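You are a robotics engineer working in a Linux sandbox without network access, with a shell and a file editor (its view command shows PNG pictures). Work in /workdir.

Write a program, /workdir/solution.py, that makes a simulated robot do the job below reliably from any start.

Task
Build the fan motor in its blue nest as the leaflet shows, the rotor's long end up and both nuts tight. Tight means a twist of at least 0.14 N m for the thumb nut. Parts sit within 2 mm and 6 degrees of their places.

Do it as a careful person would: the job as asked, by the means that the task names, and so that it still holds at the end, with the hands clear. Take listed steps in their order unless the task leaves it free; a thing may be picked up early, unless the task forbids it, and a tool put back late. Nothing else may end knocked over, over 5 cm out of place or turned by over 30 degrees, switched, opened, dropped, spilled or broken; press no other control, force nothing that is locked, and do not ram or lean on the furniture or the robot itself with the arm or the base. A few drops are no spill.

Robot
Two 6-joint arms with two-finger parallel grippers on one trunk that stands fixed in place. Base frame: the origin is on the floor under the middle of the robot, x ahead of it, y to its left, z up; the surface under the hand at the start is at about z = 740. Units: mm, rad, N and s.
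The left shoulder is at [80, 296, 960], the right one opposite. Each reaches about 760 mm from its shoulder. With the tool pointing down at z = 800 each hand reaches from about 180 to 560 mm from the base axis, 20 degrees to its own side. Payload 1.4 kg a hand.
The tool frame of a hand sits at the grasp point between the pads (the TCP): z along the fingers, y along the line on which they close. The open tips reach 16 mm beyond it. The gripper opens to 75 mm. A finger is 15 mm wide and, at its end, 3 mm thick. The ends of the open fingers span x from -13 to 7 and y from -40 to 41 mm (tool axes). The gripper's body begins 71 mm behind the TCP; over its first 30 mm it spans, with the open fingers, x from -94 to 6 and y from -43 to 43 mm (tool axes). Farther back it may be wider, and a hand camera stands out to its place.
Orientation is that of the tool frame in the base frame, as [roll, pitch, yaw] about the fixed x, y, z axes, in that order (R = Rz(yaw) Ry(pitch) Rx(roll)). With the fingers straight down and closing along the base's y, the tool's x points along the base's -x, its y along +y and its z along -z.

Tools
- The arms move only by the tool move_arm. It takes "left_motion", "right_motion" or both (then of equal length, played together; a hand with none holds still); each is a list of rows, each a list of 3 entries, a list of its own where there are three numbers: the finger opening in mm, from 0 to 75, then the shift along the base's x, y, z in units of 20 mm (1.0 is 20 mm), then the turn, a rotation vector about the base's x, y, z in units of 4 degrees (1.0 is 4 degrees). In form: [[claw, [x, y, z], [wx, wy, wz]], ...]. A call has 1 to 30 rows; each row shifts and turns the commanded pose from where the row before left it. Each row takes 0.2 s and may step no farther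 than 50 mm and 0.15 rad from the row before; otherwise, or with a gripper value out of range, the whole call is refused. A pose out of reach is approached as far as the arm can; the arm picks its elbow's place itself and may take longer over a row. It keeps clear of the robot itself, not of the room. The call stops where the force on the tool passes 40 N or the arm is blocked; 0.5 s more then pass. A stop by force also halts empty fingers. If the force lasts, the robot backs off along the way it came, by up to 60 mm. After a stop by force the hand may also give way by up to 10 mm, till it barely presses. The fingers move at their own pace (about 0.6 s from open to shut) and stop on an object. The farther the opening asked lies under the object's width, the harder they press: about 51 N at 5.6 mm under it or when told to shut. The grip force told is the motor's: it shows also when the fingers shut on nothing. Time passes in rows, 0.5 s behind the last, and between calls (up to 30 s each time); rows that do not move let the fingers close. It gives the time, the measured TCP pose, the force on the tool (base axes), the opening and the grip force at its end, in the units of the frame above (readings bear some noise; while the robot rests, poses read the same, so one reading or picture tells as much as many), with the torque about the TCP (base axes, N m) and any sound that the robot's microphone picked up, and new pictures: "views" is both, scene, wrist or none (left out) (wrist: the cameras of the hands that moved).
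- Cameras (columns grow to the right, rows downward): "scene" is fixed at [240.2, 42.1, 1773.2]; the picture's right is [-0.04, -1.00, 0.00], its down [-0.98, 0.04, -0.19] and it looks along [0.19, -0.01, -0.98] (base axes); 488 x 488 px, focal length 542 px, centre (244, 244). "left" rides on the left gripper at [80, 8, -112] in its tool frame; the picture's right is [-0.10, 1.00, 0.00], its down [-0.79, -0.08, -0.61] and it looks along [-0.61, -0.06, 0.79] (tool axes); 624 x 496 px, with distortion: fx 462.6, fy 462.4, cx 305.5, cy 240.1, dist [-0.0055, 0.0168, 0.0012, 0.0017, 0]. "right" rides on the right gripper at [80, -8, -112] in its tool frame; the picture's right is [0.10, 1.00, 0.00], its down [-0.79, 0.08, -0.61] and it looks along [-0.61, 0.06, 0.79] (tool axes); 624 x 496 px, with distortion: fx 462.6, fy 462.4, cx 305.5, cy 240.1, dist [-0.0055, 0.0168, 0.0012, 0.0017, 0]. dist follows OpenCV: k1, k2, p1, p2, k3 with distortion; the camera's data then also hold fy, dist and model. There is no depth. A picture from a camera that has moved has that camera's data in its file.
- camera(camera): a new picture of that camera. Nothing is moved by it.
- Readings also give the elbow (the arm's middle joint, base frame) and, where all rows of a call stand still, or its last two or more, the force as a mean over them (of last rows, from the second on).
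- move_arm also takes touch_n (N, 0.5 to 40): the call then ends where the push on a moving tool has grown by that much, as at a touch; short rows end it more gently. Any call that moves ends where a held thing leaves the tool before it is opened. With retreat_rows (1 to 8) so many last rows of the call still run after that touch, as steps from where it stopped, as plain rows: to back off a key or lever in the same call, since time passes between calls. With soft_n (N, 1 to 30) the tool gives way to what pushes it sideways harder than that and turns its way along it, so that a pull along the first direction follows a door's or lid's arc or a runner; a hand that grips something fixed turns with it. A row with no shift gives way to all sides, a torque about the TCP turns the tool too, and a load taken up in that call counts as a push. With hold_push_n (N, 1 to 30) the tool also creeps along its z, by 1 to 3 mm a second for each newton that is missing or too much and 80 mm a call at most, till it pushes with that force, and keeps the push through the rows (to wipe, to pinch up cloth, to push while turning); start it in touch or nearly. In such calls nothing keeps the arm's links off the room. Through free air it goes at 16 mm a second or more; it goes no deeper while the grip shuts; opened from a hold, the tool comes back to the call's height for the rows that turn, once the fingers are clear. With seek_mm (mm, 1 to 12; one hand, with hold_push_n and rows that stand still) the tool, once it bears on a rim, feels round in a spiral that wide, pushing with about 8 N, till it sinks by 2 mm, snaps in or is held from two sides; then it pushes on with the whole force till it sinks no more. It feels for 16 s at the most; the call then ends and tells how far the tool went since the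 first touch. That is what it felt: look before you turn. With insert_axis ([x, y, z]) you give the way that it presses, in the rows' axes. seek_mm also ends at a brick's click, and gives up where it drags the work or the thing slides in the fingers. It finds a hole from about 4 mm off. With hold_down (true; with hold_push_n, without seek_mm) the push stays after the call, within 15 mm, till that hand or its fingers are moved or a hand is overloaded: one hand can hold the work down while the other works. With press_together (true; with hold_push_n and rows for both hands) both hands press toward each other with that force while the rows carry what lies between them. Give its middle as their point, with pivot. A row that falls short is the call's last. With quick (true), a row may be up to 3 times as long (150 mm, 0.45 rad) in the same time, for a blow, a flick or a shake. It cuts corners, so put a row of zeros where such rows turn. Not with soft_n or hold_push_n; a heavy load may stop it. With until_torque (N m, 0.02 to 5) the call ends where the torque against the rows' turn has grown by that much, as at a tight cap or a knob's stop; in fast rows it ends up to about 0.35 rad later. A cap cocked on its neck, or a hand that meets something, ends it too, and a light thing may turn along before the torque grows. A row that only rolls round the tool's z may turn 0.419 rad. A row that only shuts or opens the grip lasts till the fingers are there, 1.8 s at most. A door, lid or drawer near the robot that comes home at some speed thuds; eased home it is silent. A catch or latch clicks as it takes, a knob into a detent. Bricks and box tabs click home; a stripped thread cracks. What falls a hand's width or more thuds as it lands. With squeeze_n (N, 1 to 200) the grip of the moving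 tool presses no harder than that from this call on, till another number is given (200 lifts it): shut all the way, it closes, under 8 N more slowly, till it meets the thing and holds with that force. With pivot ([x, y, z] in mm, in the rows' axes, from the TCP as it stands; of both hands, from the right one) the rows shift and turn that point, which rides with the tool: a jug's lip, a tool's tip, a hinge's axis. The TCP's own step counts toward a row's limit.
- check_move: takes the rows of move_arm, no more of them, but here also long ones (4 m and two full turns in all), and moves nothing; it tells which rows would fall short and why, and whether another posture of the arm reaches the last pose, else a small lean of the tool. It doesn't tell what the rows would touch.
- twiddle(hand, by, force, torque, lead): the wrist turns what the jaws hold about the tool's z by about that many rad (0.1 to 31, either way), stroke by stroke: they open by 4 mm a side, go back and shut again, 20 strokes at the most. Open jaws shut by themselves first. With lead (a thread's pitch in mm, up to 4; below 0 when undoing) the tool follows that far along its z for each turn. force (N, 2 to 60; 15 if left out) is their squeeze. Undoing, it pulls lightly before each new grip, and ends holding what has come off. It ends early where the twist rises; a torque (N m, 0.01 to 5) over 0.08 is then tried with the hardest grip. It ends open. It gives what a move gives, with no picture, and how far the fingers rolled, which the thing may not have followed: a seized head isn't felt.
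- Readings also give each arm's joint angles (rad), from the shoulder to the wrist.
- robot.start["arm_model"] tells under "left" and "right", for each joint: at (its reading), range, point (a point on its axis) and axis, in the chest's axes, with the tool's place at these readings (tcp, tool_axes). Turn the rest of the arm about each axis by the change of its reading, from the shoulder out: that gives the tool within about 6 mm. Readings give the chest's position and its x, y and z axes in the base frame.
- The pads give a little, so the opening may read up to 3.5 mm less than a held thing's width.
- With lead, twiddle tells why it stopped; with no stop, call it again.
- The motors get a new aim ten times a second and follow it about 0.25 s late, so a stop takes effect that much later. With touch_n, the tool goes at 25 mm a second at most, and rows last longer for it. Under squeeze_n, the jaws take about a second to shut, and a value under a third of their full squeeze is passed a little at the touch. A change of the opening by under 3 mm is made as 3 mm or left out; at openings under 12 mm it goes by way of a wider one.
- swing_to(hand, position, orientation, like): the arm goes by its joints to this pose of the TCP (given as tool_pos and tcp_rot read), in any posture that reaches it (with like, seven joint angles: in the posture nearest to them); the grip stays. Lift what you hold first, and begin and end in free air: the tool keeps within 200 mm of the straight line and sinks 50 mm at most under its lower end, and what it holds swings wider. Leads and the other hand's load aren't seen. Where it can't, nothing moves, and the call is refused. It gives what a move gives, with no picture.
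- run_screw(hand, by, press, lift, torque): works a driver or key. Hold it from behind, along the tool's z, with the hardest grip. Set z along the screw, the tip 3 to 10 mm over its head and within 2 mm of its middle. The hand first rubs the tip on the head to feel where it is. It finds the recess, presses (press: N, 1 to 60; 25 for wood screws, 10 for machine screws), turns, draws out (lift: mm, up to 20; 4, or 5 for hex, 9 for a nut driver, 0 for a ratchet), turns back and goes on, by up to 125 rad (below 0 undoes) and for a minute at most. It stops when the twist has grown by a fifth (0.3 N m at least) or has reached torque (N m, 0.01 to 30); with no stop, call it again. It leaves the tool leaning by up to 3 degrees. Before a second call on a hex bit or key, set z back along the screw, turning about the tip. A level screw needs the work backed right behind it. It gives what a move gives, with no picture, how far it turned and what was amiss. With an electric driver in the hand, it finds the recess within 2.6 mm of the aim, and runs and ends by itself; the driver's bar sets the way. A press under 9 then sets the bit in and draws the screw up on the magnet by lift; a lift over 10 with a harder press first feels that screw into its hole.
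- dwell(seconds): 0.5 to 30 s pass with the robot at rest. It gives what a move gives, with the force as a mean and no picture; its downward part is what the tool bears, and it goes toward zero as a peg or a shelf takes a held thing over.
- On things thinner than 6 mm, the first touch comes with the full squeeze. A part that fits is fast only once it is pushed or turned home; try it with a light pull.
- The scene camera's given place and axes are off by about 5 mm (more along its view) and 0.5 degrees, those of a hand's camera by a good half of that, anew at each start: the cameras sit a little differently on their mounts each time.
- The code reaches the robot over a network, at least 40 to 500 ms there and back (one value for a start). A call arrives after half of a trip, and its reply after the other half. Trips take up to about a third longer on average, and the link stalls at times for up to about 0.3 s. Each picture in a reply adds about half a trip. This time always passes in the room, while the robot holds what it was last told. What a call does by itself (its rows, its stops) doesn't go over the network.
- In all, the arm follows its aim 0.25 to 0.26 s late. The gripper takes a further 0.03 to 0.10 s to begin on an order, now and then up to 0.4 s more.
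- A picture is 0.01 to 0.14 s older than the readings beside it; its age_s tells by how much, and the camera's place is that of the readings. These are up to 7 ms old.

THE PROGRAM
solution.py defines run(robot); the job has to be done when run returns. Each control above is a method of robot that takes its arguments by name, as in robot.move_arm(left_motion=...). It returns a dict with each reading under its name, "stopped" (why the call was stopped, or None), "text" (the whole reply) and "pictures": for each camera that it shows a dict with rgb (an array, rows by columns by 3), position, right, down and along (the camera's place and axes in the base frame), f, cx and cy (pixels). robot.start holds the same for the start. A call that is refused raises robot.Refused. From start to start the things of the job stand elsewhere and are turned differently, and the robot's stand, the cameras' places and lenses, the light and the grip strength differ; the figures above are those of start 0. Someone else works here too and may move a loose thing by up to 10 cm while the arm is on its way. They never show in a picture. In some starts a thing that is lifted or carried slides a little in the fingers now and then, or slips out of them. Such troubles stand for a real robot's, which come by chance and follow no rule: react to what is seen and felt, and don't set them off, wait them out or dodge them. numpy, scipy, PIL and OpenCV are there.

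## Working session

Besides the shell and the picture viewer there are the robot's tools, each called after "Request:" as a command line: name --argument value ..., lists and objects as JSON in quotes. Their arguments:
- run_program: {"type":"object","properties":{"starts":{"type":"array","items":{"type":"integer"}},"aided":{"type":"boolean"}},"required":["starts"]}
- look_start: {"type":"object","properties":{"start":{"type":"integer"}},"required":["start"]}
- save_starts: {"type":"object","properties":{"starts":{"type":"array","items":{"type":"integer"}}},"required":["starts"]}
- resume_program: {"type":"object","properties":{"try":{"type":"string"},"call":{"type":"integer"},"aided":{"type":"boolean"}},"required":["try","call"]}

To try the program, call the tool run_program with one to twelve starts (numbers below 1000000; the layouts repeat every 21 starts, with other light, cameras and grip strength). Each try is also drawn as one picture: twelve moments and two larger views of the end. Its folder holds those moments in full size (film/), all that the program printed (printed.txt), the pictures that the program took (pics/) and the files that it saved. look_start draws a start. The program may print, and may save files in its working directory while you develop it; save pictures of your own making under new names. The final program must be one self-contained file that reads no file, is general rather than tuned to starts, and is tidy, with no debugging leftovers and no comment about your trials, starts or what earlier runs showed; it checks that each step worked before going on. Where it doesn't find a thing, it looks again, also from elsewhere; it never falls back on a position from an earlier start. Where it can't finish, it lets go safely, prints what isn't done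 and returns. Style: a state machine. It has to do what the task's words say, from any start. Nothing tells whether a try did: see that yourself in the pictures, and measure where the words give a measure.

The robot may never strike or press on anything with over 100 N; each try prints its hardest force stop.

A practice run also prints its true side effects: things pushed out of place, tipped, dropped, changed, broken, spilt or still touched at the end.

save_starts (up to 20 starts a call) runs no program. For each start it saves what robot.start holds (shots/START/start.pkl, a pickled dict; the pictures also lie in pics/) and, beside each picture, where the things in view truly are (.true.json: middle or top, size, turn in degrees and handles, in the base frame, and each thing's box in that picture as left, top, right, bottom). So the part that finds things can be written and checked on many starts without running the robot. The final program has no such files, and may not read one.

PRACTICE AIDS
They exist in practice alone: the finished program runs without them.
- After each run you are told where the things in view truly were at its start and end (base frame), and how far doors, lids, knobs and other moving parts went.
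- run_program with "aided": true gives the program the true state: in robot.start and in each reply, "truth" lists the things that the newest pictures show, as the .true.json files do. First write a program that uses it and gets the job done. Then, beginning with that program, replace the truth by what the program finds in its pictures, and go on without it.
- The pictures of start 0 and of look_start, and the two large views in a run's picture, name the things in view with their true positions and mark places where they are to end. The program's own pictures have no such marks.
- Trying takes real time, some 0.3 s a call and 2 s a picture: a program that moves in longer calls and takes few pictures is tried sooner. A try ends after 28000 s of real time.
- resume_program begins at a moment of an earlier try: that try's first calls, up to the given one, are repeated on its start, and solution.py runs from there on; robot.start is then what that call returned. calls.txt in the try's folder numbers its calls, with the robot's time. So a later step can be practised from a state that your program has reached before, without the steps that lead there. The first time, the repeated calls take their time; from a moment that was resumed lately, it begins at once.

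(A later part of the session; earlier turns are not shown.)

View /workdir/tmp/a.png

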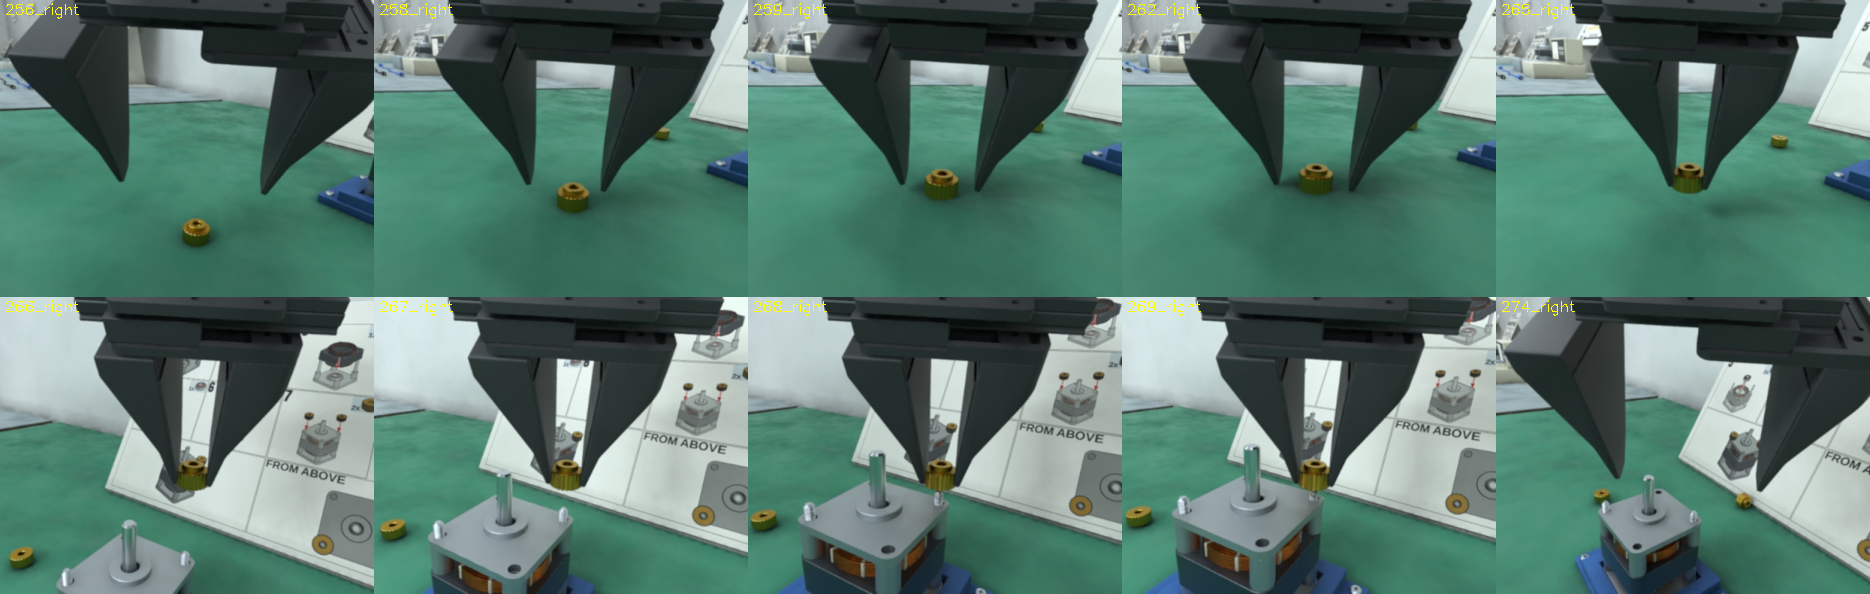

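```bash
cd /workdir && wc -l src/*.py && cat src/z_main.py
```

```text
   296 src/a_geom.py
   330 src/b_shapes.py
   149 src/c_view.py
    59 src/d_arm.py
   455 src/e_hand.py
   194 src/f_survey.py
   244 src/g_site.py
   653 src/z_main.py
  2380 total


# ---------------------------------------------------------------------------------------------
# The job, as a state machine
# ---------------------------------------------------------------------------------------------

PARKING = {"left": 30, "right": 0}  # headings (degrees) at which an idle arm waits
Scan = collections.namedtuple("Scan", "radius claw headings")
SCANS = (Scan(280, 4, {"left": (6, -14, -34), "right": (22, 0)}),
         Scan(340, OPEN, {"left": (16, -4, -24, -44), "right": (44, 32, 11)}),
         Scan(200, 4, {"left": (20, -15, -50), "right": (50, 15, -20)}))
CALIBRATION = ((0, 0, 340), (28, 8, 290), (-28, 8, 290), (0, -11, 300), (0, 17, 280))  # swing, tilt, distance
SLIDE = 0.4  # a load that bears on something slides outward by about this (mm)
NEAR = 1.5  # a load this near to a height has reached it (mm)
LIGHT, GENTLE, HARD = 2.0, 5.0, 33.0  # pushes (N)
SOFT = 14.0  # a squeeze (N)
COCKED = 4 * DEG
SLIPPED = 8.0  # a part that has slid this far in the fingers is taken anew (mm)
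PECKS, RUBS, PRESSES = 7, 3, 4
PITCH = 0.8  # of the studs' thread (mm)
LAST_TURNS = 2.4  # a nut this near to its seat is turned with the hardest grip (mm)
STOP_TWIST, TIGHT = 0.25, 0.2  # N m, with a margin over the 0.14 that is asked for
TROUBLES, SET_DOWNS = 9, 9  # in one step, before giving up


class State(enum.Enum):
    FIND_NEST = enum.auto()
    CALIBRATE = enum.auto()
    SURVEY = enum.auto()
    PICK = enum.auto()
    RAISE_ROTOR = enum.auto()
    TURN_OVER = enum.auto()
    SET_DOWN = enum.auto()
    INSERT = enum.auto()
    REGRIP = enum.auto()
    RELEASE = enum.auto()
    CHECK = enum.auto()
    PRESS = enum.auto()
    RUN_DOWN = enum.auto()
    TIGHTEN = enum.auto()
    NEXT_STEP = enum.auto()
    RECOVER = enum.auto()
    FINISH = enum.auto()
    GIVE_UP = enum.auto()
    END = enum.auto()


class Job:
    """Each state is the method of its name, which returns the next state or raises Trouble."""

    def __init__(self, robot):
        self.robot = robot
        self.hands = [Hand(robot, name) for name in ("left", "right")]
        self.hand = self.hands[0]
        self.site = self.plan = self.strokes = self.seen = None
        self.calibrated = False
        self.steps = list(STEPS)
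        self.counts = collections.Counter()

    def run(self, state=State.FIND_NEST):
        while state is not State.END:
            enter(self, state)  #D
            try:
                self.counts[state] += 1
                state = getattr(self, state.name.lower())()
            except (Trouble, self.robot.Refused) as trouble:
                trace("\nTROUBLE", state.name, trouble)  #D
                self.trouble = str(trouble)  #D
                print(f"Trouble: {trouble}.")
                state = State.RECOVER if self.counts[State.RECOVER] < TROUBLES else State.GIVE_UP

    @property
    def step(self):
        return self.steps[0]

    # ----- getting about

    def park(self, hand):
        joints = hand.lookout(PARKING[hand.name] * DEG)
        if np.abs(joints - hand.joints).max() > 0.05:
            self.leave(hand, joints)

    def leave(self, hand, joints, **options):
        """Goes to readings high above the bench."""
        hand.follow([*(self.site.route(hand, hand.model(joints)[0])[:1] if self.site else []), joints], **options)

    def use(self, hand):
        if hand is not self.hand:
            self.park(self.hand)
        self.hand = hand
        return hand

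    def travel(self, target, **options):
        self.hand.follow(self.site.route(self.hand, target), pace=24 if self.hand.load else 38, **options)

    def rise(self):
        """Takes the fingers straight up, out from among the studs and parts."""
        hand = self.hand
        height = BENCH + self.site.top() + 6 - apply(hand.place, gripper_points(hand.opening))[:, 2].min()
        if height > 3:
            hand.follow([hand.nearest(shifted(hand.place, height * UP))], pace=12)

    # ----- finding the way round

    def find_nest(self):
        for hand in self.hands:
            hand.find_mount()
            self.park(hand)
        nest = next((place for place in map(blue_patch, self.wide_views()) if place is not None), None)
        if nest is None:
            raise Trouble("the blue nest is not to be seen")
        self.site = Site(self.hands, nest)
        return State.CALIBRATE

    def wide_views(self):
        yield View(self.robot.camera(camera="scene")["pictures"]["scene"])
        for scan, hand in itertools.product(SCANS, self.hands):
            for heading in scan.headings[hand.name]:
                self.use(hand).follow([hand.lookout(heading * DEG, scan.radius)], look=True)
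                yield hand.view()

    def calibrate(self):
        """Each hand looks at the nest from several sides and so learns where it truly is."""
        site, whole = self.site, NEST.joined(REAR)
        for hand in self.hands:
            self.use(hand)
            bearing, distance = hand.bearing_of(site.nest[:3, 3])
            tilt, found = np.clip((distance - 480) / 4.5, 12, 28) * DEG, 0
            for swing, more, away in CALIBRATION:
                target = hand.sight(site.nest[:3, 3] + 10 * UP, bearing + swing * DEG, tilt + more * DEG, away)
                hand.follow([hand.nearest(shifted(target, UP * max(0, BENCH + 150 - target[2, 3])))], look=True)
                view = hand.view()
                start = view.locate(whole, site.nest, 28, [hand.body()])[0] if found else self.first_sight(view)
                fit = hand.measure(view, whole, site.nest, start=start, spreads=WIDE)
                trace("  cal", hand.name, round(fit.agreement, 2), fit.step * D6)  #D
                if fit.good(0.7):
                    hand.learn(fit, view)
                    found += 1
            if found < 3:
                raise Trouble(f"the {hand.name} hand does not see the nest well")
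        self.calibrated = True
        return State.SURVEY

    def first_sight(self, view):
        """The nest in a picture of a hand that is not calibrated. The first hand settles how it is turned."""
        site, others, patch = self.site, [self.hand.body()], blue_patch(view)
        if patch is None:
            return view.locate(NEST, site.nest, 66, others)[0]
        guesses = [upright(view.eye + (patch[:3, 3] - view.eye) * scale, yaw_of(patch) + yaw * DEG)
                   for scale in (0.93, 1, 1.07) for yaw in (-7, 0, 7, 83, 90, 97)]
        found = view.search(NEST, guesses, 18, others)[0]
        if self.hand is self.hands[0]:
            site.nest = site.home = site.stack = upright(site.nest[:3, 3], wrap(yaw_of(found), math.pi))
        return upright(found[:3, 3], yaw_of(site.nest) + wrap(yaw_of(found) - yaw_of(site.nest), math.pi))

    def survey(self):
        """Charts the bench anew, as things may have been moved, and plans the next move of a part."""
        site, kind = self.site, self.step.kind
        left = [step.kind for step in self.steps]
        chart, strays = Chart(site.nest, site.bodies()), STRAYS.get(kind, [])
        for scan in SCANS:
            may_have_fallen = self.counts[State.PICK] > 0 or scan is not SCANS[0]
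            kinds = [other for other in KINDS if other in left] + strays * may_have_fallen
            for hand in (self.hand, site.other(self.hand)):
                other = site.other(self.use(hand))
                for heading in scan.headings[hand.name]:
                    self.leave(hand, hand.lookout(heading * DEG, scan.radius), claw=scan.claw, look=True)
                    chart.add(hand.view(), kinds, hand.body(), other.spheres(other.joints))
            if len(chart.of_kind(kind)) >= left.count(kind):
                break
        site.chart = chart
        trace("  chart", [(p.kind.name, *p.foot[:2].round().tolist(), *[round(yaw_of(p.place) / DEG), round(p.merit, 2)] * p.kind.is_stray) for p in chart.parts])  #D
        parts = [grip for part in chart.of_kind(kind) or chart.of_kind(*strays) for grip in part.grips()]
        if not parts:
            raise Trouble(f"no {kind.name} is to be seen on the bench")
        if self.counts[State.SET_DOWN] > SET_DOWNS:
            raise Trouble(f"the {kind.name} does not come to stand within reach")
        self.park(self.hand)
        self.plan = site.plan(self.step, parts, may_relay=self.counts[State.SET_DOWN] < 2)
        if self.plan is None:
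            raise Trouble(f"no hand can bring the {kind.name} to its place")
        p = self.plan  #D
        trace("  plan", p.hand.name, round(p.cost, 1), p.part.foot, np.array([p.tilt, p.take, p.give or 0]) / DEG, p.heir and p.heir.name, p.part.kind.width)  #D
        return State.PICK

    # ----- moving a part

    def pick(self):
        plan, hand = self.plan, self.use(self.plan.hand)
        kind, back = plan.part.kind, -level(plan.take)
        hand.attend(upright(plan.part.foot, plan.take) if kind.square else plan.part.place,
                    uncertainty([6, 6, 0.1], [0.05, 0.05, 2 if kind.facets else 0.01]))

        def grasp():
            turned = wrap(yaw_of(hand.subject) - plan.take, kind.facets) if kind.facets else 0
            return kind.grasp(hand.subject[:3, 3], plan.take + turned, plan.tilt)

        def look(reach):
            view, others = hand.view(), self.site.bodies(stout=True)
            start = view.locate(kind.shape, hand.subject, reach, [hand.body(), *others])[0]
            fit = hand.measure(view, kind.shape, None, others, start=start, spreads=WIDE)
            trace("  see", round(fit.agreement, 2), fit.step * D6, "miss", difference(hand.place, grasp()) * D6)  #D
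            if not fit.good(0.6 if reach > 20 and not kind.is_stray else 0.42):
                raise Trouble(f"the {kind.name} is no longer where it was")
            hand.learn(fit, view)

        self.travel(shifted(grasp(), 45 * UP + 20 * back), claw=OPEN, look=True)
        look(50)
        hand.go(shifted(grasp(), (26 if kind.square else 14) * UP + 3 * back), pace=16, claw=kind.claw, look=True)
        look(12)
        hand.go(shifted(grasp(), 3 * UP), pace=6, look=True)
        look(6)
        for attempt in range(4):
            tolerance = (0.9 if kind.hold < 5 else 1.5) + 0.25 * attempt
            if np.abs(difference(hand.place, grasp())[:3]).max() < tolerance:
                break
            hand.settle(grasp(), 0.8 * tolerance)
            look(4)
        else:
            raise Trouble(f"the fingers do not get round the {kind.name}")
        self.site.chart.parts = [part for part in self.site.chart.parts if part is not plan.part.charted]
        if kind is LONG_END:
            return State.RAISE_ROTOR
        foot = hand.subject[:3, 3]
        hand.grip(0, squeeze_n=SOFT)
        if self.take_up(kind, hand.subject) > SLIPPED:
            plan.give = plan.take
            self.stand(foot)
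            raise Trouble(f"the {kind.name} has slid in the fingers")
        if kind in QUARTER_TURNS:
            return State.TURN_OVER
        return State.SET_DOWN if plan.heir else State.INSERT

    def take_up(self, kind, place, play=Load.LOOSE):
        """Shuts the fingers on a part, lifts it a little and makes sure of it. Tells how far it has slid."""
        hand = self.hand
        hand.grip(0, squeeze_n=HARDEST)
        load = Load(hand, kind, place)
        trace("  closed", hand.opening, load.held[:3, 3])  #D
        if not load.is_there():
            raise Trouble(f"the fingers missed the {kind.name}")
        load.held[1, 3] = 0
        hand.load, hand.weight, gripped = load, kind.weight, load.held[:3, 3]
        hand.go(shifted(hand.place, 22 * UP), pace=8, look=True)
        load.check(hand.view(), self.site.bodies(stout=True), play)
        trace(" at", load.held[:3, 3])  #D
        return np.linalg.norm(load.held[:3, 3] - gripped)

    def raise_rotor(self):
        """Tips the fallen rotor up by its long end, in a grip so light that the shaft turns in it."""
        hand = self.hand
        hand.pinch(ROTOR.width)
        route = [hand.nearest(shifted(hand.place, hand.subject[:3, :3] @ way)) for way in RAISING]
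        hand.follow(route, pace=4, free=False)
        hand.grip(0, squeeze_n=40)
        hanging = upright((hand.place @ Load.PADS)[:3, 3] - (ROTOR.height - 10) * UP)
        self.take_up(ROTOR, hanging, Load.SWUNG)
        return State.SET_DOWN

    def turn_over(self):
        """Has the bracket set down a quarter turn nearer to upright, if there is room for that."""
        hand, part = self.hand, self.plan.part
        turned = Part(QUARTER_TURNS[part.kind], part.place, part.merit)
        if self.site.free_spot(hand, hand, turned, hand.load.tilt - 90 * DEG):
            self.plan.part, self.plan.heir = turned, hand
            hand.load.regard_as(turned.kind)
        return State.SET_DOWN

    def holding(self, foot, square_to=None):
        """The tool's pose at which the load stands upright at `foot`, with the planned heading."""
        load = self.hand.load
        yaw = self.plan.give - heading_of(inverse(load.held))
        if square_to is not None and load.kind.square:
            yaw += wrap(yaw_of(square_to) - yaw, 90 * DEG)
        return upright(foot, yaw) @ inverse(load.held)

    def set_down(self):
        """Takes the load to a bare spot, to be picked anew from there."""
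        hand, plan = self.hand, self.plan
        found = self.site.free_spot(hand, plan.heir or hand, plan.part, hand.load.tilt)
        plan.give, spot = found or (plan.take, plan.part.foot)
        self.travel(self.holding(spot + 25 * UP))
        self.stand(spot)
        return State.SURVEY

    def stand(self, spot):
        """Lowers the load until the bench bears it, and lets it go."""
        hand = self.hand
        hand.go(self.holding(spot + min(8, hand.load.place[2, 3] - spot[2]) * UP), pace=5)
        for depth in range(0, 60, 4):
            hand.go(self.holding(spot - depth * UP), pace=1.5, free=False)
            trace(" stand", difference(hand.load.place, upright(spot, yaw_of(hand.load.place))) * D6)  #D
            height = hand.load.place[2, 3] - spot[2]
            if height > 5 - depth:
                break
        hand.go(self.holding(spot + (height + 2) * UP), pace=3, free=False, look=True)
        with contextlib.suppress(Trouble):
            hand.load.check(hand.view())
        hand.go(self.holding(spot + (height - 1.5) * UP), pace=1.5, free=False)
        trace(" stood", difference(hand.load.place, upright(spot, yaw_of(hand.load.place))) * D6)  #D
        self.let_go(40)

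    def let_go(self, rise):
        hand, kind = self.hand, self.hand.load.kind
        hand.weight = 0.0
        hand.ease()
        hand.load = None
        hand.grip(kind.release)
        hand.go(shifted(hand.place, rise * UP), pace=10)

    # ----- fitting a part

    def offset(self):
< truncated lines 324-362 >
... goal + max(2, 0.7 * attempt):
                return
            self.move_load(max(height - 28, goal + 7 * (height > goal + 16)), pace=7)
        raise Trouble(f"something holds the {self.step.name} up")

    def pass_gate(self, gate, most):
        """Sets the load on the rim and rubs it into line until it goes in; later tries feel round about."""
        step, hand = self.step, self.hand
        shallow = step.rest > gate - step.through
        inward = -SLIDE * level(hand.bearing_of(self.site.stack[:3, 3])[0])
        for peck in range(PECKS):
            if self.offset()[1] < gate - step.through:
                return
            aside, tolerance = 0.8 * level(2.4 * peck) * (peck > 1), 0.8 + 0.1 * peck
            if peck:
                hand.ease()
                self.move_load(gate + 7, aside=aside + inward, pace=3, look=False)
                self.move_load(gate + 3, aside=aside + inward, pace=2)
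            off, height = self.move_load(gate + 1, gate - 3.5, aside=aside + inward, pace=1.5, free=False)
            for _ in range(RUBS):
                if height > gate - step.through and (off > tolerance or height > gate + 0.5):
                    hand.push = -LIGHT * UP
                    off, height = self.move_load(height - 0.5, aside=aside, pace=1, free=False)
            in_mouth = height < gate - 0.7 or off < tolerance and height < gate + 0.5
            if in_mouth and (shallow or self.drive(gate - step.through - NEAR, most, LIGHT)):
                return
        raise Trouble(f"the {step.name} does not go in")

    def drive(self, goal, most, force=0.0):
        """Lowers the load where it is guided, with the push that a tight fit needs. Tells whether it got there."""
        hand, height = self.hand, self.offset()[1]
        force = max(force, -hand.push[2])
        while height > goal + NEAR and force <= most:
            hand.push, stride = -force * UP, 3 if force > 1.5 else 10
            target = max(goal - 1.5, height - stride)
            before, height = height, self.move_load(target, pace=stride / 3.5, free=False)[1]
            force = max(0.0, force + (2 if before - height < 1 else 0.3 * (height - target)))
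        return height <= goal + NEAR

    def push_down(self, joints, force):
        """Presses down from these readings with a force that rises slowly, and takes it off again."""
        hand, aims = self.hand, []
        for push in np.r_[np.linspace(-hand.push[2], force, 4 + int(force / 2.5))[1:], force, force]:
            hand.push = -push * UP
            aims.append(hand.aim_for(joints, 0))
        hand.play(aims, hand.claw)
        trace("  pushed", force, hand.reply[hand.name + "_ft_force"])  #D
        hand.ease()

    def regrip(self):
        """Takes the bearing anew by its upper edge, so that the fingers keep it square as they push it in."""
        hand, site, step, plan = self.hand, self.site, self.step, self.plan

        def grasp():
            return BEARING.grasp(site.seat(step, step.rest + 2.2)[:3, 3], plan.give, plan.tilt)

        self.push_down(hand.joints, 2 * GENTLE)
        self.let_go(2)
        for _ in range(4):
            site.observe(hand, [(BEARING.shape, site.seat(step, step.rest))])
            trace(" regrip", difference(hand.place, grasp()) * D6)  #D
            if np.abs(difference(hand.place, grasp())[:3] / [1.3, 1.3, 0.7]).max() < 1:
                break
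            hand.settle(grasp(), 0.6)
        hand.grip(0)
        trace(" regripped", hand.opening)  #D
        if BEARING.is_held(hand.opening):
            self.push_down(hand.joints, HARD - 3)
        hand.grip(BEARING.release)
        return State.CHECK

    def release(self):
        hand, step = self.hand, self.step
        if step.kind is not NUT:
            hand.weight = 0.0
            self.push_down(hand.joints, min(HARD, 5 - hand.push[2]))
        self.let_go(max(10.0, self.site.top() + 8 - self.offset()[1] - step.kind.hold))
        return State.CHECK

    def find_on_stack(self, view, heights):
        """The step's part on the stack, at about one of the given heights, or None."""
        site, kind = self.site, self.step.kind
        others = [self.hand.body(), *site.bodies()]
        spread = uncertainty([0.5, 0.5, 2], [1, 1, 1] if kind.square else [4, 4, 1])
        fits = [view.fit(kind.shape, site.seat(self.step, height), spread, others) for height in heights]
        fit = max(fits, key=lambda found: found.agreement)
        trace(" on stack", round(fit.agreement, 2), fit.count, difference(fit.place, site.seat(self.step, 0)) * D6)  #D
        return fit.place if fit.good() else None

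    def check(self):
        """Looks whether the part is home, and decides what it still needs."""
        hand, site, step = self.hand, self.site, self.step
        self.rise()
        site.attend(hand)
        foot = site.seat(step, step.seat + step.kind.face)[:3, 3]
        bearing, distance = hand.bearing_of(foot)
        swing = (0, 18, -18)[self.counts[State.RECOVER] % 3] * DEG
        target = hand.sight(foot, bearing + swing, np.clip((distance - 440) / 5, 10, 30) * DEG, 190)
        self.travel(shifted(target, UP * max(0, BENCH + OVER_ALL + 18 - target[2, 3])), claw=OPEN, look=True)
        view = site.observe(hand, [(step.kind.shape, site.seat(step, step.rest))], kept=0.3)
        self.seen = self.find_on_stack(view, np.arange(step.seat, step.gates[0] + 3, 2.5))
        if self.seen is None:
            return State.SURVEY
        foot = apply(inverse(site.seat(step, 0)), self.seen[:3, 3])
        if step.kind is NUT and foot[2] < step.gates[0] - step.through:
            return State.NEXT_STEP if self.counts["tight"] and foot[2] < step.seat + LAST_TURNS else State.RUN_DOWN
        pressed = self.counts[State.PRESS]
        is_down = foot[2] < step.seat + (1.9 if pressed or step.kind.square else 1.2)
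        is_level = lean_of(self.seen) < COCKED or pressed == PRESSES
        if is_down and is_level and (pressed or step.rest == step.seat):
            return State.NEXT_STEP
        if pressed < PRESSES:
            return State.PRESS
        raise Trouble(f"the {step.name} does not go home")

    def press(self):
        """Presses the part home with the fingertips; one that is cocked is pressed toward its high side."""
        site, step, plan = self.site, self.step, self.plan
        relative = inverse(site.stack) @ self.seen
        face, span, wide = apply(relative, step.kind.face * UP), step.span, step.span + 14
        if step is LOWER_BEARING and lean_of(relative) > COCKED:
            face, span, wide = face - 8.5 * unit(relative[:3, 2] * [1, 1, 0]), 4, 4
            self.park(self.hand)
            plan.hand, plan.give, plan.tilt = site.way_to_press(apply(site.stack, face), span)
            trace(" way", plan.hand.name, plan.give / DEG, plan.tilt / DEG)  #D
            site.attend(plan.hand)
        hand = self.use(plan.hand)

        def above(height):
            return pressing(apply(site.stack, face) + height * UP, plan.give, plan.tilt)

        clear = max(20.0, site.top() + 12 - relative[2, 3] - step.kind.face)
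        self.travel(above(clear + 4), claw=wide, look=True)
        site.observe(hand, [(step.kind.shape, site.stack @ relative)], needed=False)
        for height, claw in ((14, wide), (4, span)):
            hand.follow([hand.fine(above(height), site.stack[:3, 3])], pace=height, claw=claw, look=True)
            site.observe(hand, [(step.kind.shape, site.stack @ relative)])
            trace(" press", difference(hand.place, above(0)) * D6)  #D
        hand.settle(above(2), 1.3)
        trace(" press", difference(hand.place, above(0)) * D6)  #D
        joints = hand.fine(above(0), site.stack[:3, 3])
        hand.follow([joints], pace=1.5, free=False)
        self.push_down(joints, min(HARD, 24 + 4 * self.counts[State.PRESS]))
        hand.go(above(10), pace=5)
        hand.go(above(clear), pace=12, claw=wide)
        return State.CHECK

    # ----- nuts

    def at_nut(self, heading):
        return turning(self.seen[:3, 3], heading, self.strokes.tilt)

    def strokes_for(self, way):
        """How many strokes take the nut this far down its thread."""
        return math.ceil(way / PITCH * 2 * math.pi / np.ptp(self.strokes.headings))

    def arc(self, headings):
        route, joints = [], self.hand.joints
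        for heading in headings:
            joints = self.hand.joints_for(self.at_nut(heading), joints)[0]
            route.append(joints)
        return route

    def see_nut(self):
        """Measures the nut's height on its stud."""
        height = apply(inverse(self.site.stack), self.seen[:3, 3])[2]
        view = self.site.observe(self.hand, [(NUT.shape, self.seen)])
        place = self.find_on_stack(view, [height])
        if place is None:
            raise Trouble("the nut does not show on its stud")
        height = apply(inverse(self.site.stack), place[:3, 3])[2]
        self.seen = self.site.seat(self.step, height)
        trace("  yaw", [t["yaw"] for t in self.robot.truth or [] if t["name"] == "thumb nut" and t["centre"][2] > 800], end="")  #D
        return height

    def grip_nut(self, squeeze):
        hand = self.hand
        hand.settle(self.at_nut(self.strokes.headings[0]), 1.6)
        trace("  nut miss", difference(hand.place, self.at_nut(self.strokes.headings[0]))[:3])  #D
        hand.grip(0, squeeze_n=squeeze)
        if abs(hand.opening - NUT.width + 1) > 3.5:
            raise Trouble("the fingers missed the nut")

    def turn_back(self):
        """Lets the nut go, swings back to the beginning of a stroke and tells the nut's height."""
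        hand, headings = self.hand, self.strokes.headings
        hand.ease()
        hand.grip(NUT_CLAW)
        back = [heading for heading in headings[:0:-1] if heading > heading_of(hand.place)]
        hand.follow(self.arc([*back, headings[0]]), look=True)
        return self.see_nut()

    def run_down(self):
        """Starts the nut on its thread and turns it most of the way down, with a light grip."""
        site, step = self.site, self.step
        self.counts["tight"] = 0
        self.park(self.hand)
        self.strokes = site.strokes(step)
        if self.strokes is None:
            raise Trouble("no hand can turn the nut")
        hand, headings = self.use(self.strokes.hand), self.strokes.headings
        trace("  strokes", hand.name, np.array([self.strokes[1], headings[0], headings[-1]]) / DEG)  #D
        site.attend(hand)
        middle = headings[len(headings) // 2]
        self.travel(shifted(self.at_nut(middle), 38 * UP), claw=NUT_CLAW, look=True)
        self.see_nut()
        hand.go(shifted(self.at_nut(middle), 12 * UP), pace=10, look=True)
        self.see_nut()
        hand.go(self.at_nut(middle), pace=4)
        hand.follow(self.arc([heading for heading in headings if heading < middle]), look=True)
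        self.see_nut()
        heights, patience = [self.turn_back()], self.strokes_for(1.4)
        while heights[-1] > step.seat + LAST_TURNS:
            if len(heights) > patience and heights[-1 - patience] - heights[-1] < 0.3:
                raise Trouble("the nut does not run down")
            self.grip_nut(SOFT)
            hand.push = -1.0 * UP * (heights[-1] > step.rest - 0.6)
            hand.follow(self.arc(headings[1:]), pace=32, free=False)
            trace("  turned", hand.opening, round(hand.twist(self.seen[:3, 3]), 2), difference(hand.place, self.at_nut(headings[-1])) * D6)  #D
            heights.append(self.turn_back())
        return State.TIGHTEN

    def feel_twists(self):
        """Turns a little way in steps, and yields the twists that are read once the play is taken up."""
        for angle in range(5, 38, 4):
            self.hand.follow(self.arc([self.strokes.headings[0] - angle * DEG]), pace=14, free=False)
            if angle > 5:
                trace(" felt [%.2f]" % self.hand.twist(self.seen[:3, 3]))  #D
                yield self.hand.twist(self.seen[:3, 3])

    def tighten(self):
        """Turns on until the twist has stopped the hand twice, and measures it against that of the empty hand."""
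        hand, idle, stops = self.hand, np.mean(list(self.feel_twists())), 0
        for _ in range(self.strokes_for(LAST_TURNS + 2) + 6):
            self.turn_back()
            self.grip_nut(HARDEST)
            if stops < 2:
                hand.follow(self.arc(self.strokes.headings[1:]), pace=28, free=False, until_torque=STOP_TWIST)
                stops = stops + 1 if hand.reply["stopped"] else 0
            elif held := next((twist - idle for twist in self.feel_twists() if twist - idle > TIGHT), None):
                break
            else:
                stops = 1
        else:
            raise Trouble("the nut does not come tight")
        print(f"The {self.step.name} holds a twist of {held:.2f} N m.")
        self.counts["tight"] = 1
        hand.ease()
        hand.grip(NUT_CLAW)
        return State.CHECK

    # ----- between the steps

    def next_step(self):
        step = self.steps.pop(0)
        self.site.built = self.site.built.joined(step.kind.shape, (*step.centre, step.seat))
        self.site.mishaps.clear()
        self.counts.clear()
        return State.SURVEY if self.steps else State.FINISH

    def recover(self):
        """Gets the hand clear, and takes up the step again from what is then seen."""
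        hand, plan = self.hand, self.plan
        hand.ease()
        if not self.calibrated:
            return State.FIND_NEST
        self.site.mishaps.append((hand, hand.place))
        if hand.load and hand.load.is_there():
            off, height = self.offset()
            if off < 3 and height < self.step.gates[-1] - self.step.through:
                return State.RELEASE
            hand.go(shifted(hand.place, 8 * UP), pace=4)
            once_more = self.counts[State.INSERT] % 2 and not plan.heir and not self.counts[State.GIVE_UP]
            return State.INSERT if once_more else State.SET_DOWN
        hand.load, hand.weight = None, 0.0
        if hand.claw < ROTOR.width:
            hand.grip(min(OPEN, hand.opening + 6), squeeze_n=HARDEST)
        return State.CHECK

    def finish(self):
        for hand in self.hands:
            self.park(hand)
        print("The motor is built and both nuts are tight.")
        return State.END

    def give_up(self):
        """Leaves a held part standing safely, takes the hands clear and tells what is left to do."""
        print(f"Not done: {', '.join(step.name for step in self.steps) or 'parking the arms'}.")
        try:
            state = self.recover()
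            if state in (State.RELEASE, State.SET_DOWN):
                getattr(self, state.name.lower())()
            if self.calibrated:
                self.rise()
            self.park(self.hand)
        except (Trouble, self.robot.Refused) as trouble:
            print(f"The {self.hand.name} hand stays where it is: {trouble}.")
        return State.END


def run(robot):
    Job(robot).run()
```

```bash
cd /workdir && cat src/b_shapes.py
```

```text
# ---------------------------------------------------------------------------------------------
# The gripper, in its tool frame
# ---------------------------------------------------------------------------------------------

FINGER_FRONT = 6.5  # x of the straight face on the camera's side
FINGER_END = 16.4  # z of the tips
FINGER_THICKNESS = [(16.4, 2.9), (-10.5, 7.8), (-47.0, 22.5), (-61.0, 24.0)]  # z, outer y
FINGER_BACK = [(16.4, -5.2, 0.0), (4.0, -16.6, 0.2), (-16.0, -34.6, 1.4), (-36.0, -53.2, 2.8),
               (-61.0, -90.0, 4.0)]  # z, x and inner y of the sloping edge
FINGER_SIDE = 15.3  # the greatest thickness behind the front face
TILTS = np.arange(14, 55, 4) * DEG  # of the fingers, as they take a part
LENS = np.array([80.0, 0.0, -112.0])
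WRIST = np.array([-43.0, 0.0, -167.0])
CAMERA_BODY = np.array([88.0, 0.0, -122.0, 19.0])  # x, y, z, radius
HAND_BALLS = np.array([[-10, 0, -20, 62], [-43, 0, -86, 80], [-43, 0, -150, 60], [40, 0, -115, 36],
                       [88, 0, -122, 36]], float)  # x, y, z, radius


def finger_section(z):
    """(x of the sloping edge, inner y, outer y) of a finger at a place along it."""
    back, thickness = np.array(FINGER_BACK[::-1]), np.array(FINGER_THICKNESS[::-1])
    return (np.interp(z, back[:, 0], back[:, 1]), np.interp(z, back[:, 0], back[:, 2]),
            np.interp(z, thickness[:, 0], thickness[:, 1]))


def fingers_at(corner, heading, tilt):
    """The tool's pose at which the fingers' lowest corners lie on either side of `corner`."""
    axes = tool_axes(heading, tilt)
    return pose(corner - axes @ [FINGER_FRONT, 0, FINGER_END], axes)


@functools.lru_cache(maxsize=64)
def gripper_points(opening):
    """Points on the fingers, on the lower side of the gripper and its camera, and on its back."""
    points = []
    for z in np.arange(FINGER_END, -61, -4.0):
        back, inner, outer = finger_section(z)
        for share in np.linspace(0, 1, 2 + int((FINGER_FRONT - back) / 7)):
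            x = FINGER_FRONT + share * (back - FINGER_FRONT)
            for y in np.linspace(inner, min(outer, FINGER_SIDE) if share else outer, 2 + int(outer / 8)):
                points += [(x, opening / 2 + y, z), (x, -opening / 2 - y, z)]
    points += itertools.product(np.linspace(-40, 7, 4), np.linspace(-1, 1, 13) * (opening / 2 + 25), [-60])
    points += itertools.product(np.linspace(-94, 7, 9), np.linspace(-45, 45, 9), [-71])
    points += itertools.product((15, 30, 45, 60), (-12, 0, 12), [-100])
    points += itertools.product([-94], np.linspace(-45, 45, 5), range(-95, -200, -25))
    points += [CAMERA_BODY[:3] + [CAMERA_BODY[3] * math.cos(angle), y, CAMERA_BODY[3] * math.sin(angle)]
               for angle in np.arange(-1, 3.5, 0.6) for y in (-24, -12, 0, 12, 24)]
    return np.array(points, float)


@functools.lru_cache(maxsize=64)
def gripper_shape(opening, side, margin=0.6):
    """`side` is +1 for the left hand and -1 for its mirror image, the right one."""
    shape = Shape()
    for way in (1, -1):
        def at(x, y, z):
            return [x, way * (opening / 2 + y), z]

        for levels in ((FINGER_END, -10.5), (-10.5, -32.0), (-32.0, -61.0)):
            corners = []
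            for z in levels:
                back, inner, outer = finger_section(z)
                corners += [at(FINGER_FRONT, inner, z), at(FINGER_FRONT, outer, z),
                            at(back, inner, z), at(back, min(outer, FINGER_SIDE), z)]
            shape.solids.append(Hull(corners, margin))
        shape.line(at(FINGER_FRONT, 3.18, 15), at(FINGER_FRONT, 7.39, -8), [0, way, 0], pitch=1.5)
        shape.line(at(FINGER_FRONT, 8.79, -13), at(FINGER_FRONT, 19.98, -40), [0, way, 0], pitch=1.5)
        shape.line(at(FINGER_FRONT, 0.2, 16.6), at(FINGER_FRONT, 2.4, 16.6), [0, 0, 1], pitch=0.5)
        sloping = [at(*finger_section(z)[:2], z) for z in (14, 4, -16, -24 if way == side else -34)]
        for start, end in zip(sloping, sloping[1:]):
            shape.line(start, end, [0, -way, 0], pitch=2.0)
    rail = side * (opening / 2 + np.array([-38.0, 25.0]))
    shape.solids.append(Hull(list(itertools.product((-40, 7), rail, (-60, -72))), margin))
    shape.solids.append(Hull(list(itertools.product((-94, 7), (-45, 45), (-71, -101))), margin))
    return shape


# ---------------------------------------------------------------------------------------------
# The nest and the motor's parts, each with its origin in the middle of its foot
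# ---------------------------------------------------------------------------------------------

BENCH = 740.0
CORNER = 23.25  # the posts, studs and corner holes lie at plus and minus this
CORNERS = [(sx * CORNER, sy * CORNER) for sx in (1, -1) for sy in (1, -1)]
STUDS = [(CORNER, -CORNER), (-CORNER, CORNER)]
STUD_TOP = 78.5


def nest_shape():
    shape = Shape([Prism((43.1, 57.05), (0, 7.65), square=True),
                   Prism(41.5, (7.65, 17.1), bore=30.3, square=True, square_bore=True)])
    shape.outline((43.1, 57.05), 7.65)
    shape.outline((43.1, 57.05), 1.2, FROM_BLUE, (0.3, -1))
    shape.outline(41.5, 17.1)
    shape.outline(30.3, 17.1, outward=(-1, 0))
    return shape


def rear_shape():
    """The rear bracket; its origin is that of the nest in which it lies."""
    shape = Shape([Prism(29.0, (8, 14.0), square=True, bore=5.0), Prism(14.4, (14.0, 17.4), bore=11.7)])
    shape.circle(14.4, 17.4)
    shape.circle(11.7, 17.4, outward=(-1, 0))
    shape.circle(5.0, 14.1, DARKER, outward=(-1, 0))
    for centre in CORNERS:
        shape.solids.append(Prism(5.03, (14.0, 29.95), centre))
        shape.circle(5.03, 29.95, centre=centre)
        shape.flank(5.03, (18, 28), centre=centre)
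    for centre in STUDS:
        shape.solids.append(Prism(2.5, (29.95, STUD_TOP - 0.8), centre))
        shape.flank(2.5, (68.3, 76.2), centre=centre, pitch=1)
        shape.circle(2.5, 66.6, centre=centre, outward=(0.3, -1), pitch=0.8)
        shape.circle(1.65, STUD_TOP, centre=centre, outward=(1, 1), pitch=0.8)
    return shape


def bearing_shape():
    shape = Shape([Prism(10.6, (0, 6.4), bore=4.6)])
    shape.circle(11.02, 6.56, pitch=1.3)
    shape.circle(10.9, 0, outward=(0.3, -1), pitch=2.5)
    shape.flank(10.95, (1, 6))
    shape.circle(9.08, 7, FROM_RED, pitch=1.3)
    shape.circle(6.21, 7, TO_RED, pitch=1.3)
    shape.circle(3.96, 6.3, DARKER, outward=(-1, 0), pitch=1.3)
    return shape


def rounded_slab(half, z, bore=0.0):
    return [Prism((half, 23), z, square=True, bore=bore), Prism((23, half), z, square=True, bore=bore),
            *(Prism(half - CORNER, z, centre) for centre in CORNERS)]


def stator_shape():
    shape = Shape([*rounded_slab(28.3, (8.2, 27.7), 18.2), Prism(24.8, (0, 35.2), bore=19.6)])
    shape.outline(28.65, 27.9, corner=5.6)
    shape.outline(28.65, 8.05, outward=(0.3, -1), corner=5.6)
    for centre in CORNERS:
        shape.circle(2.87, 27.9, DARKER, centre, (-1, 0), pitch=1.5)
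        shape.flank(5.5, (10, 26), centre=centre)
    shape.circle(25.25, 35.6, FROM_COPPER, pitch=2.5)
    shape.circle(19.3, 35.6, FROM_COPPER, outward=(-1, 0), pitch=2.5)
    shape.circle(24.95, 28.0, FROM_COPPER, outward=(0.3, -1), pitch=2.5)
    shape.flank(24.95, (29, 35), FROM_COPPER)
    shape.circle(17.7, 27.9, DARKER, outward=(-1, 0), pitch=2.5)
    return shape


def rotor_shape():
    shape = Shape([Prism(16.7, (20.4, 39.6)), Prism(5.6, (11, 48.5)), Prism(3.5, (0, 92))])
    shape.circle(17.6, 39.9, DARKER)
    shape.circle(17.4, 36.8, DARKER, outward=(0.3, -1))
    shape.circle(17.4, 23.0, BRIGHTER, outward=(0.3, -1))
    shape.circle(17.4, 20.0, outward=(0.3, -1))
    shape.flank(17.4, (24, 36), BRIGHTER)
    shape.circle(6.0, 48.8)
    shape.flank(6.0, (42, 48))
    shape.flank(3.8, (51, 91))
    shape.flank(3.8, (1, 10))
    shape.circle(2.96, 93.5, outward=(1, 1), pitch=0.8)
    return shape


def fallen_shape():
    """The rotor, with more weight on the long end, which tells how it lies."""
    shape = rotor_shape()
    shape.flank(3.9, (51, 91), pitch=0.8)
    return shape


def bracket_shape():
    shape = Shape([*rounded_slab(28.7, (16.2, 19.8)), Prism(11.5, (19, 23.3), bore=5.3), Prism(14, (13, 17))])
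    shape.outline(29.15, 20.0, corner=6.3)
    shape.outline(29.15, 16.05, outward=(0.3, -1), corner=6.3)
    for centre in CORNERS:
        shape.solids.append(Prism(5.2, (0, 16.2), centre))
        shape.circle(2.85, 20.0, DARKER, centre, (-1, 0), pitch=1.5)
        shape.flank(5.5, (1, 15), centre=centre)
        shape.circle(5.5, 0, centre=centre, outward=(0.3, -1))
    shape.circle(11.9, 23.55)
    shape.circle(11.9, 20.1, outward=(0.3, -1))
    shape.circle(5.05, 23.55, DARKER, outward=(-1, 0))
    return shape


def nut_shape():
    shape = Shape([Prism(8.5, (4.0, 11.5), bore=3), Prism(5.2, (0, 4.0))])
    shape.circle(9.0, 12, FROM_BRASS, pitch=1.2)
    shape.circle(9.0, 3.5, outward=(0.3, -1), pitch=1.2)
    shape.flank(9.0, (4.5, 11), pitch=1)
    shape.circle(2.95, 12.1, DARKER, outward=(-1, 0), pitch=1)
    shape.circle(5.6, 0, outward=(0.3, -1), pitch=1.2)
    return shape


NEST = nest_shape()
REAR = rear_shape()


class Kind:
    """A kind of part.

    Finding it: seen from above at the height `face`, each of its `signs` (colour, inner radius, outer
    radius, share) is a ring of which at least that share has the colour.
    Holding it: the fingers' lowest corners lie `hold` above its foot and `behind` short of its axis;
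    they open to `release` to let it go.
    A part that is not round can be taken only at headings that lie `facets` apart.
    """

    is_stray = False
    lie = np.eye(4)
    tilts = TILTS

    def __init__(self, name, shape, height, radius, face, signs, width, release, hold, behind, weight, facets=0.0):
        self.name = name
        self.shape = shape
        self.height = height
        self.radius = radius
        self.face = face
        self.signs = signs
        self.width = width
        self.release = release
        self.hold = hold
        self.behind = behind
        self.weight = weight
        self.facets = facets
        self.square = facets == 90 * DEG
        self.claw = min(75.0, width + 20.0, 2.5 * width)
        self.bounds = Shape([Prism(radius, (0, face + 1)), Prism(width / 2, (0, height))])

    def grasp(self, foot, heading, tilt):
        return fingers_at(foot + self.hold * UP - self.behind * level(heading), heading, tilt)

    def is_held(self, opening):
        return -4.5 < opening - self.width < 3

    def turns(self, foot):
        yaws = range(0, 90, 6) if self.square else range(0, 360, 4) if self.facets else [0]
        return [upright(foot, yaw * DEG) for yaw in yaws]

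    def underside(self):
        return np.array([[0, 0, 0], *(self.radius * level(angle) for angle in np.arange(0, 6, 0.5))])


class Low(Kind):
    """A part that well tilted fingers reach with a corner only, which then has to lie abreast of its axis."""

    def grasp(self, foot, heading, tilt):
        return super().grasp(foot + np.interp(tilt / DEG, [18, 50], [0, 2.5]) * level(heading), heading, tilt)


class Stray(Kind):
    """A part that has fallen and does not stand upright: it lies at the pose `lie` over its foot."""

    is_stray = True

    def __init__(self, name, shape, lie, tilts=TILTS, **measures):
        super().__init__(name, Laid(shape, lie), **measures)
        self.lie = lie
        self.tilts = tilts


BEARING = Low("bearing", bearing_shape(), height=7, radius=11, face=7,
              signs=[("red", 5.5, 9.5, 0.25), ("mat", 16, 22, 0.55)],
              width=22, release=36, hold=2.5, behind=2, weight=0.1)
STATOR = Kind("stator", stator_shape(), height=36, radius=39, face=35,
              signs=[("copper", 19, 26, 0.3), ("dark", 0, 13, 0.3)],
              width=58, release=74, hold=11, behind=6, weight=3.0, facets=90 * DEG)
ROTOR = Kind("rotor", rotor_shape(), height=93, radius=17.5, face=40,
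             signs=[("grey", 6, 16, 0.6), ("dark", 17, 26, 0.03), ("mat", 22, 30, 0.3)],
             width=8, release=24, hold=58, behind=4, weight=1.7)
BRACKET = Kind("front bracket", bracket_shape(), height=24, radius=39, face=20,
               signs=[("alloy", 13, 27, 0.6), ("dark", 0, 5, 0.15), ("mat", 44, 52, 0.35)],
               width=58, release=74, hold=8, behind=5, weight=0.5, facets=90 * DEG)
NUT = Low("thumb nut", nut_shape(), height=12, radius=9, face=12,
          signs=[("brass", 3.5, 8.5, 0.55), ("mat", 15, 21, 0.5)],
          width=18, release=24, hold=3.2, behind=2, weight=0.2)

# The rotor on its side is raised by its long end. Where that is hard to get at, it is first moved by its body.
FALLEN = Stray("fallen rotor", fallen_shape(), tipped([-30, 0, 17.5], 90 * DEG), height=35, radius=20, face=20,
               signs=[("grey", 0, 14, 0.4), ("mat", 26, 34, 0.55)],
               width=35, release=51, hold=10, behind=2, weight=1.7, facets=180 * DEG)
CROSSWISE = Stray("fallen rotor", fallen_shape(), upright([0, 0, 0], 90 * DEG) @ FALLEN.lie, height=35, radius=20,
                  face=20, signs=[], width=20, release=36, hold=26, behind=0, weight=1.7, facets=180 * DEG)
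LONG_END = Stray("fallen rotor", fallen_shape(), tipped([-85, 0, 17.5], 90 * DEG), height=22, radius=17.5,
                 face=20, signs=[], width=8, release=24, hold=9, behind=3, weight=1.7, facets=180 * DEG)
RAISING = np.array([[0, 0, 25], [0, 0, 52], [-28, 0, 64], [-70, 0, 67]])  # the long end's way as it is tipped up

# The bracket on its back is righted in two quarter turns, for which the fingers have to begin well tilted.
OVERTURNED = Stray("overturned bracket", bracket_shape(), tipped([0, 0, 23.55], 180 * DEG), TILTS[-3:], height=24,
                   radius=39, face=8, signs=[("alloy", 13, 27, 0.5), ("mat", 44, 52, 0.35)],
                   width=58, release=74, hold=4, behind=21, weight=0.5, facets=90 * DEG)
ON_EDGE = Stray("tipped bracket", bracket_shape(), tipped([18, 0, 29], -90 * DEG), TILTS[-3:], height=58,
                radius=39, face=29, signs=[("alloy", 0, 14, 0.35), ("mat", 48, 56, 0.45)],
                width=58, release=74, hold=26, behind=0, weight=0.5, facets=360 * DEG)
QUARTER_TURNS = {OVERTURNED: ON_EDGE, ON_EDGE: BRACKET}

KINDS = (STATOR, BRACKET, ROTOR, BEARING, NUT)
STRAYS = {ROTOR: [FALLEN], BRACKET: [OVERTURNED, ON_EDGE]}


class Step:
    """One step of the leaflet. Heights are those of the part's foot over the nest's.

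    The part has to be in line at each of its `gates`, and has passed one when it is `through` below it.
    From the last gate on it may need a push of up to `force`. The fingers take it down to `rest`, and it
    ends at `seat`. Fingertips `span` apart can press on its face.
    """

    def __init__(self, name, kind, gates, seat, force, span=0.0, rest=None, through=2.2, centre=(0.0, 0.0)):
        self.name = name
        self.kind = kind
        self.gates = gates
        self.seat = seat
        self.force = force
        self.span = span
        self.rest = seat if rest is None else rest
        self.through = through
        self.centre = centre


LOWER_BEARING = Step("lower bearing", BEARING, [17.9], seat=14.0, force=0, span=12, rest=16.9)
STEPS = (LOWER_BEARING,
         Step("stator", STATOR, [70.5], seat=22.0, force=8, span=42),
         Step("rotor", ROTOR, [37.6, 30.0, 21.0], seat=10.0, force=30, span=18, through=3.5),
         Step("upper bearing", BEARING, [102.5], seat=58.7, force=32, span=12, through=4.0),
         Step("front bracket", BRACKET, [87.0, 78.5], seat=50.2, force=12, span=30),
         Step("first nut", NUT, [78.3], seat=70.0, force=3, rest=74.6, through=1.6, centre=STUDS[0]),
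         Step("second nut", NUT, [78.3], seat=70.0, force=3, rest=74.6, through=1.6, centre=STUDS[1]))
```

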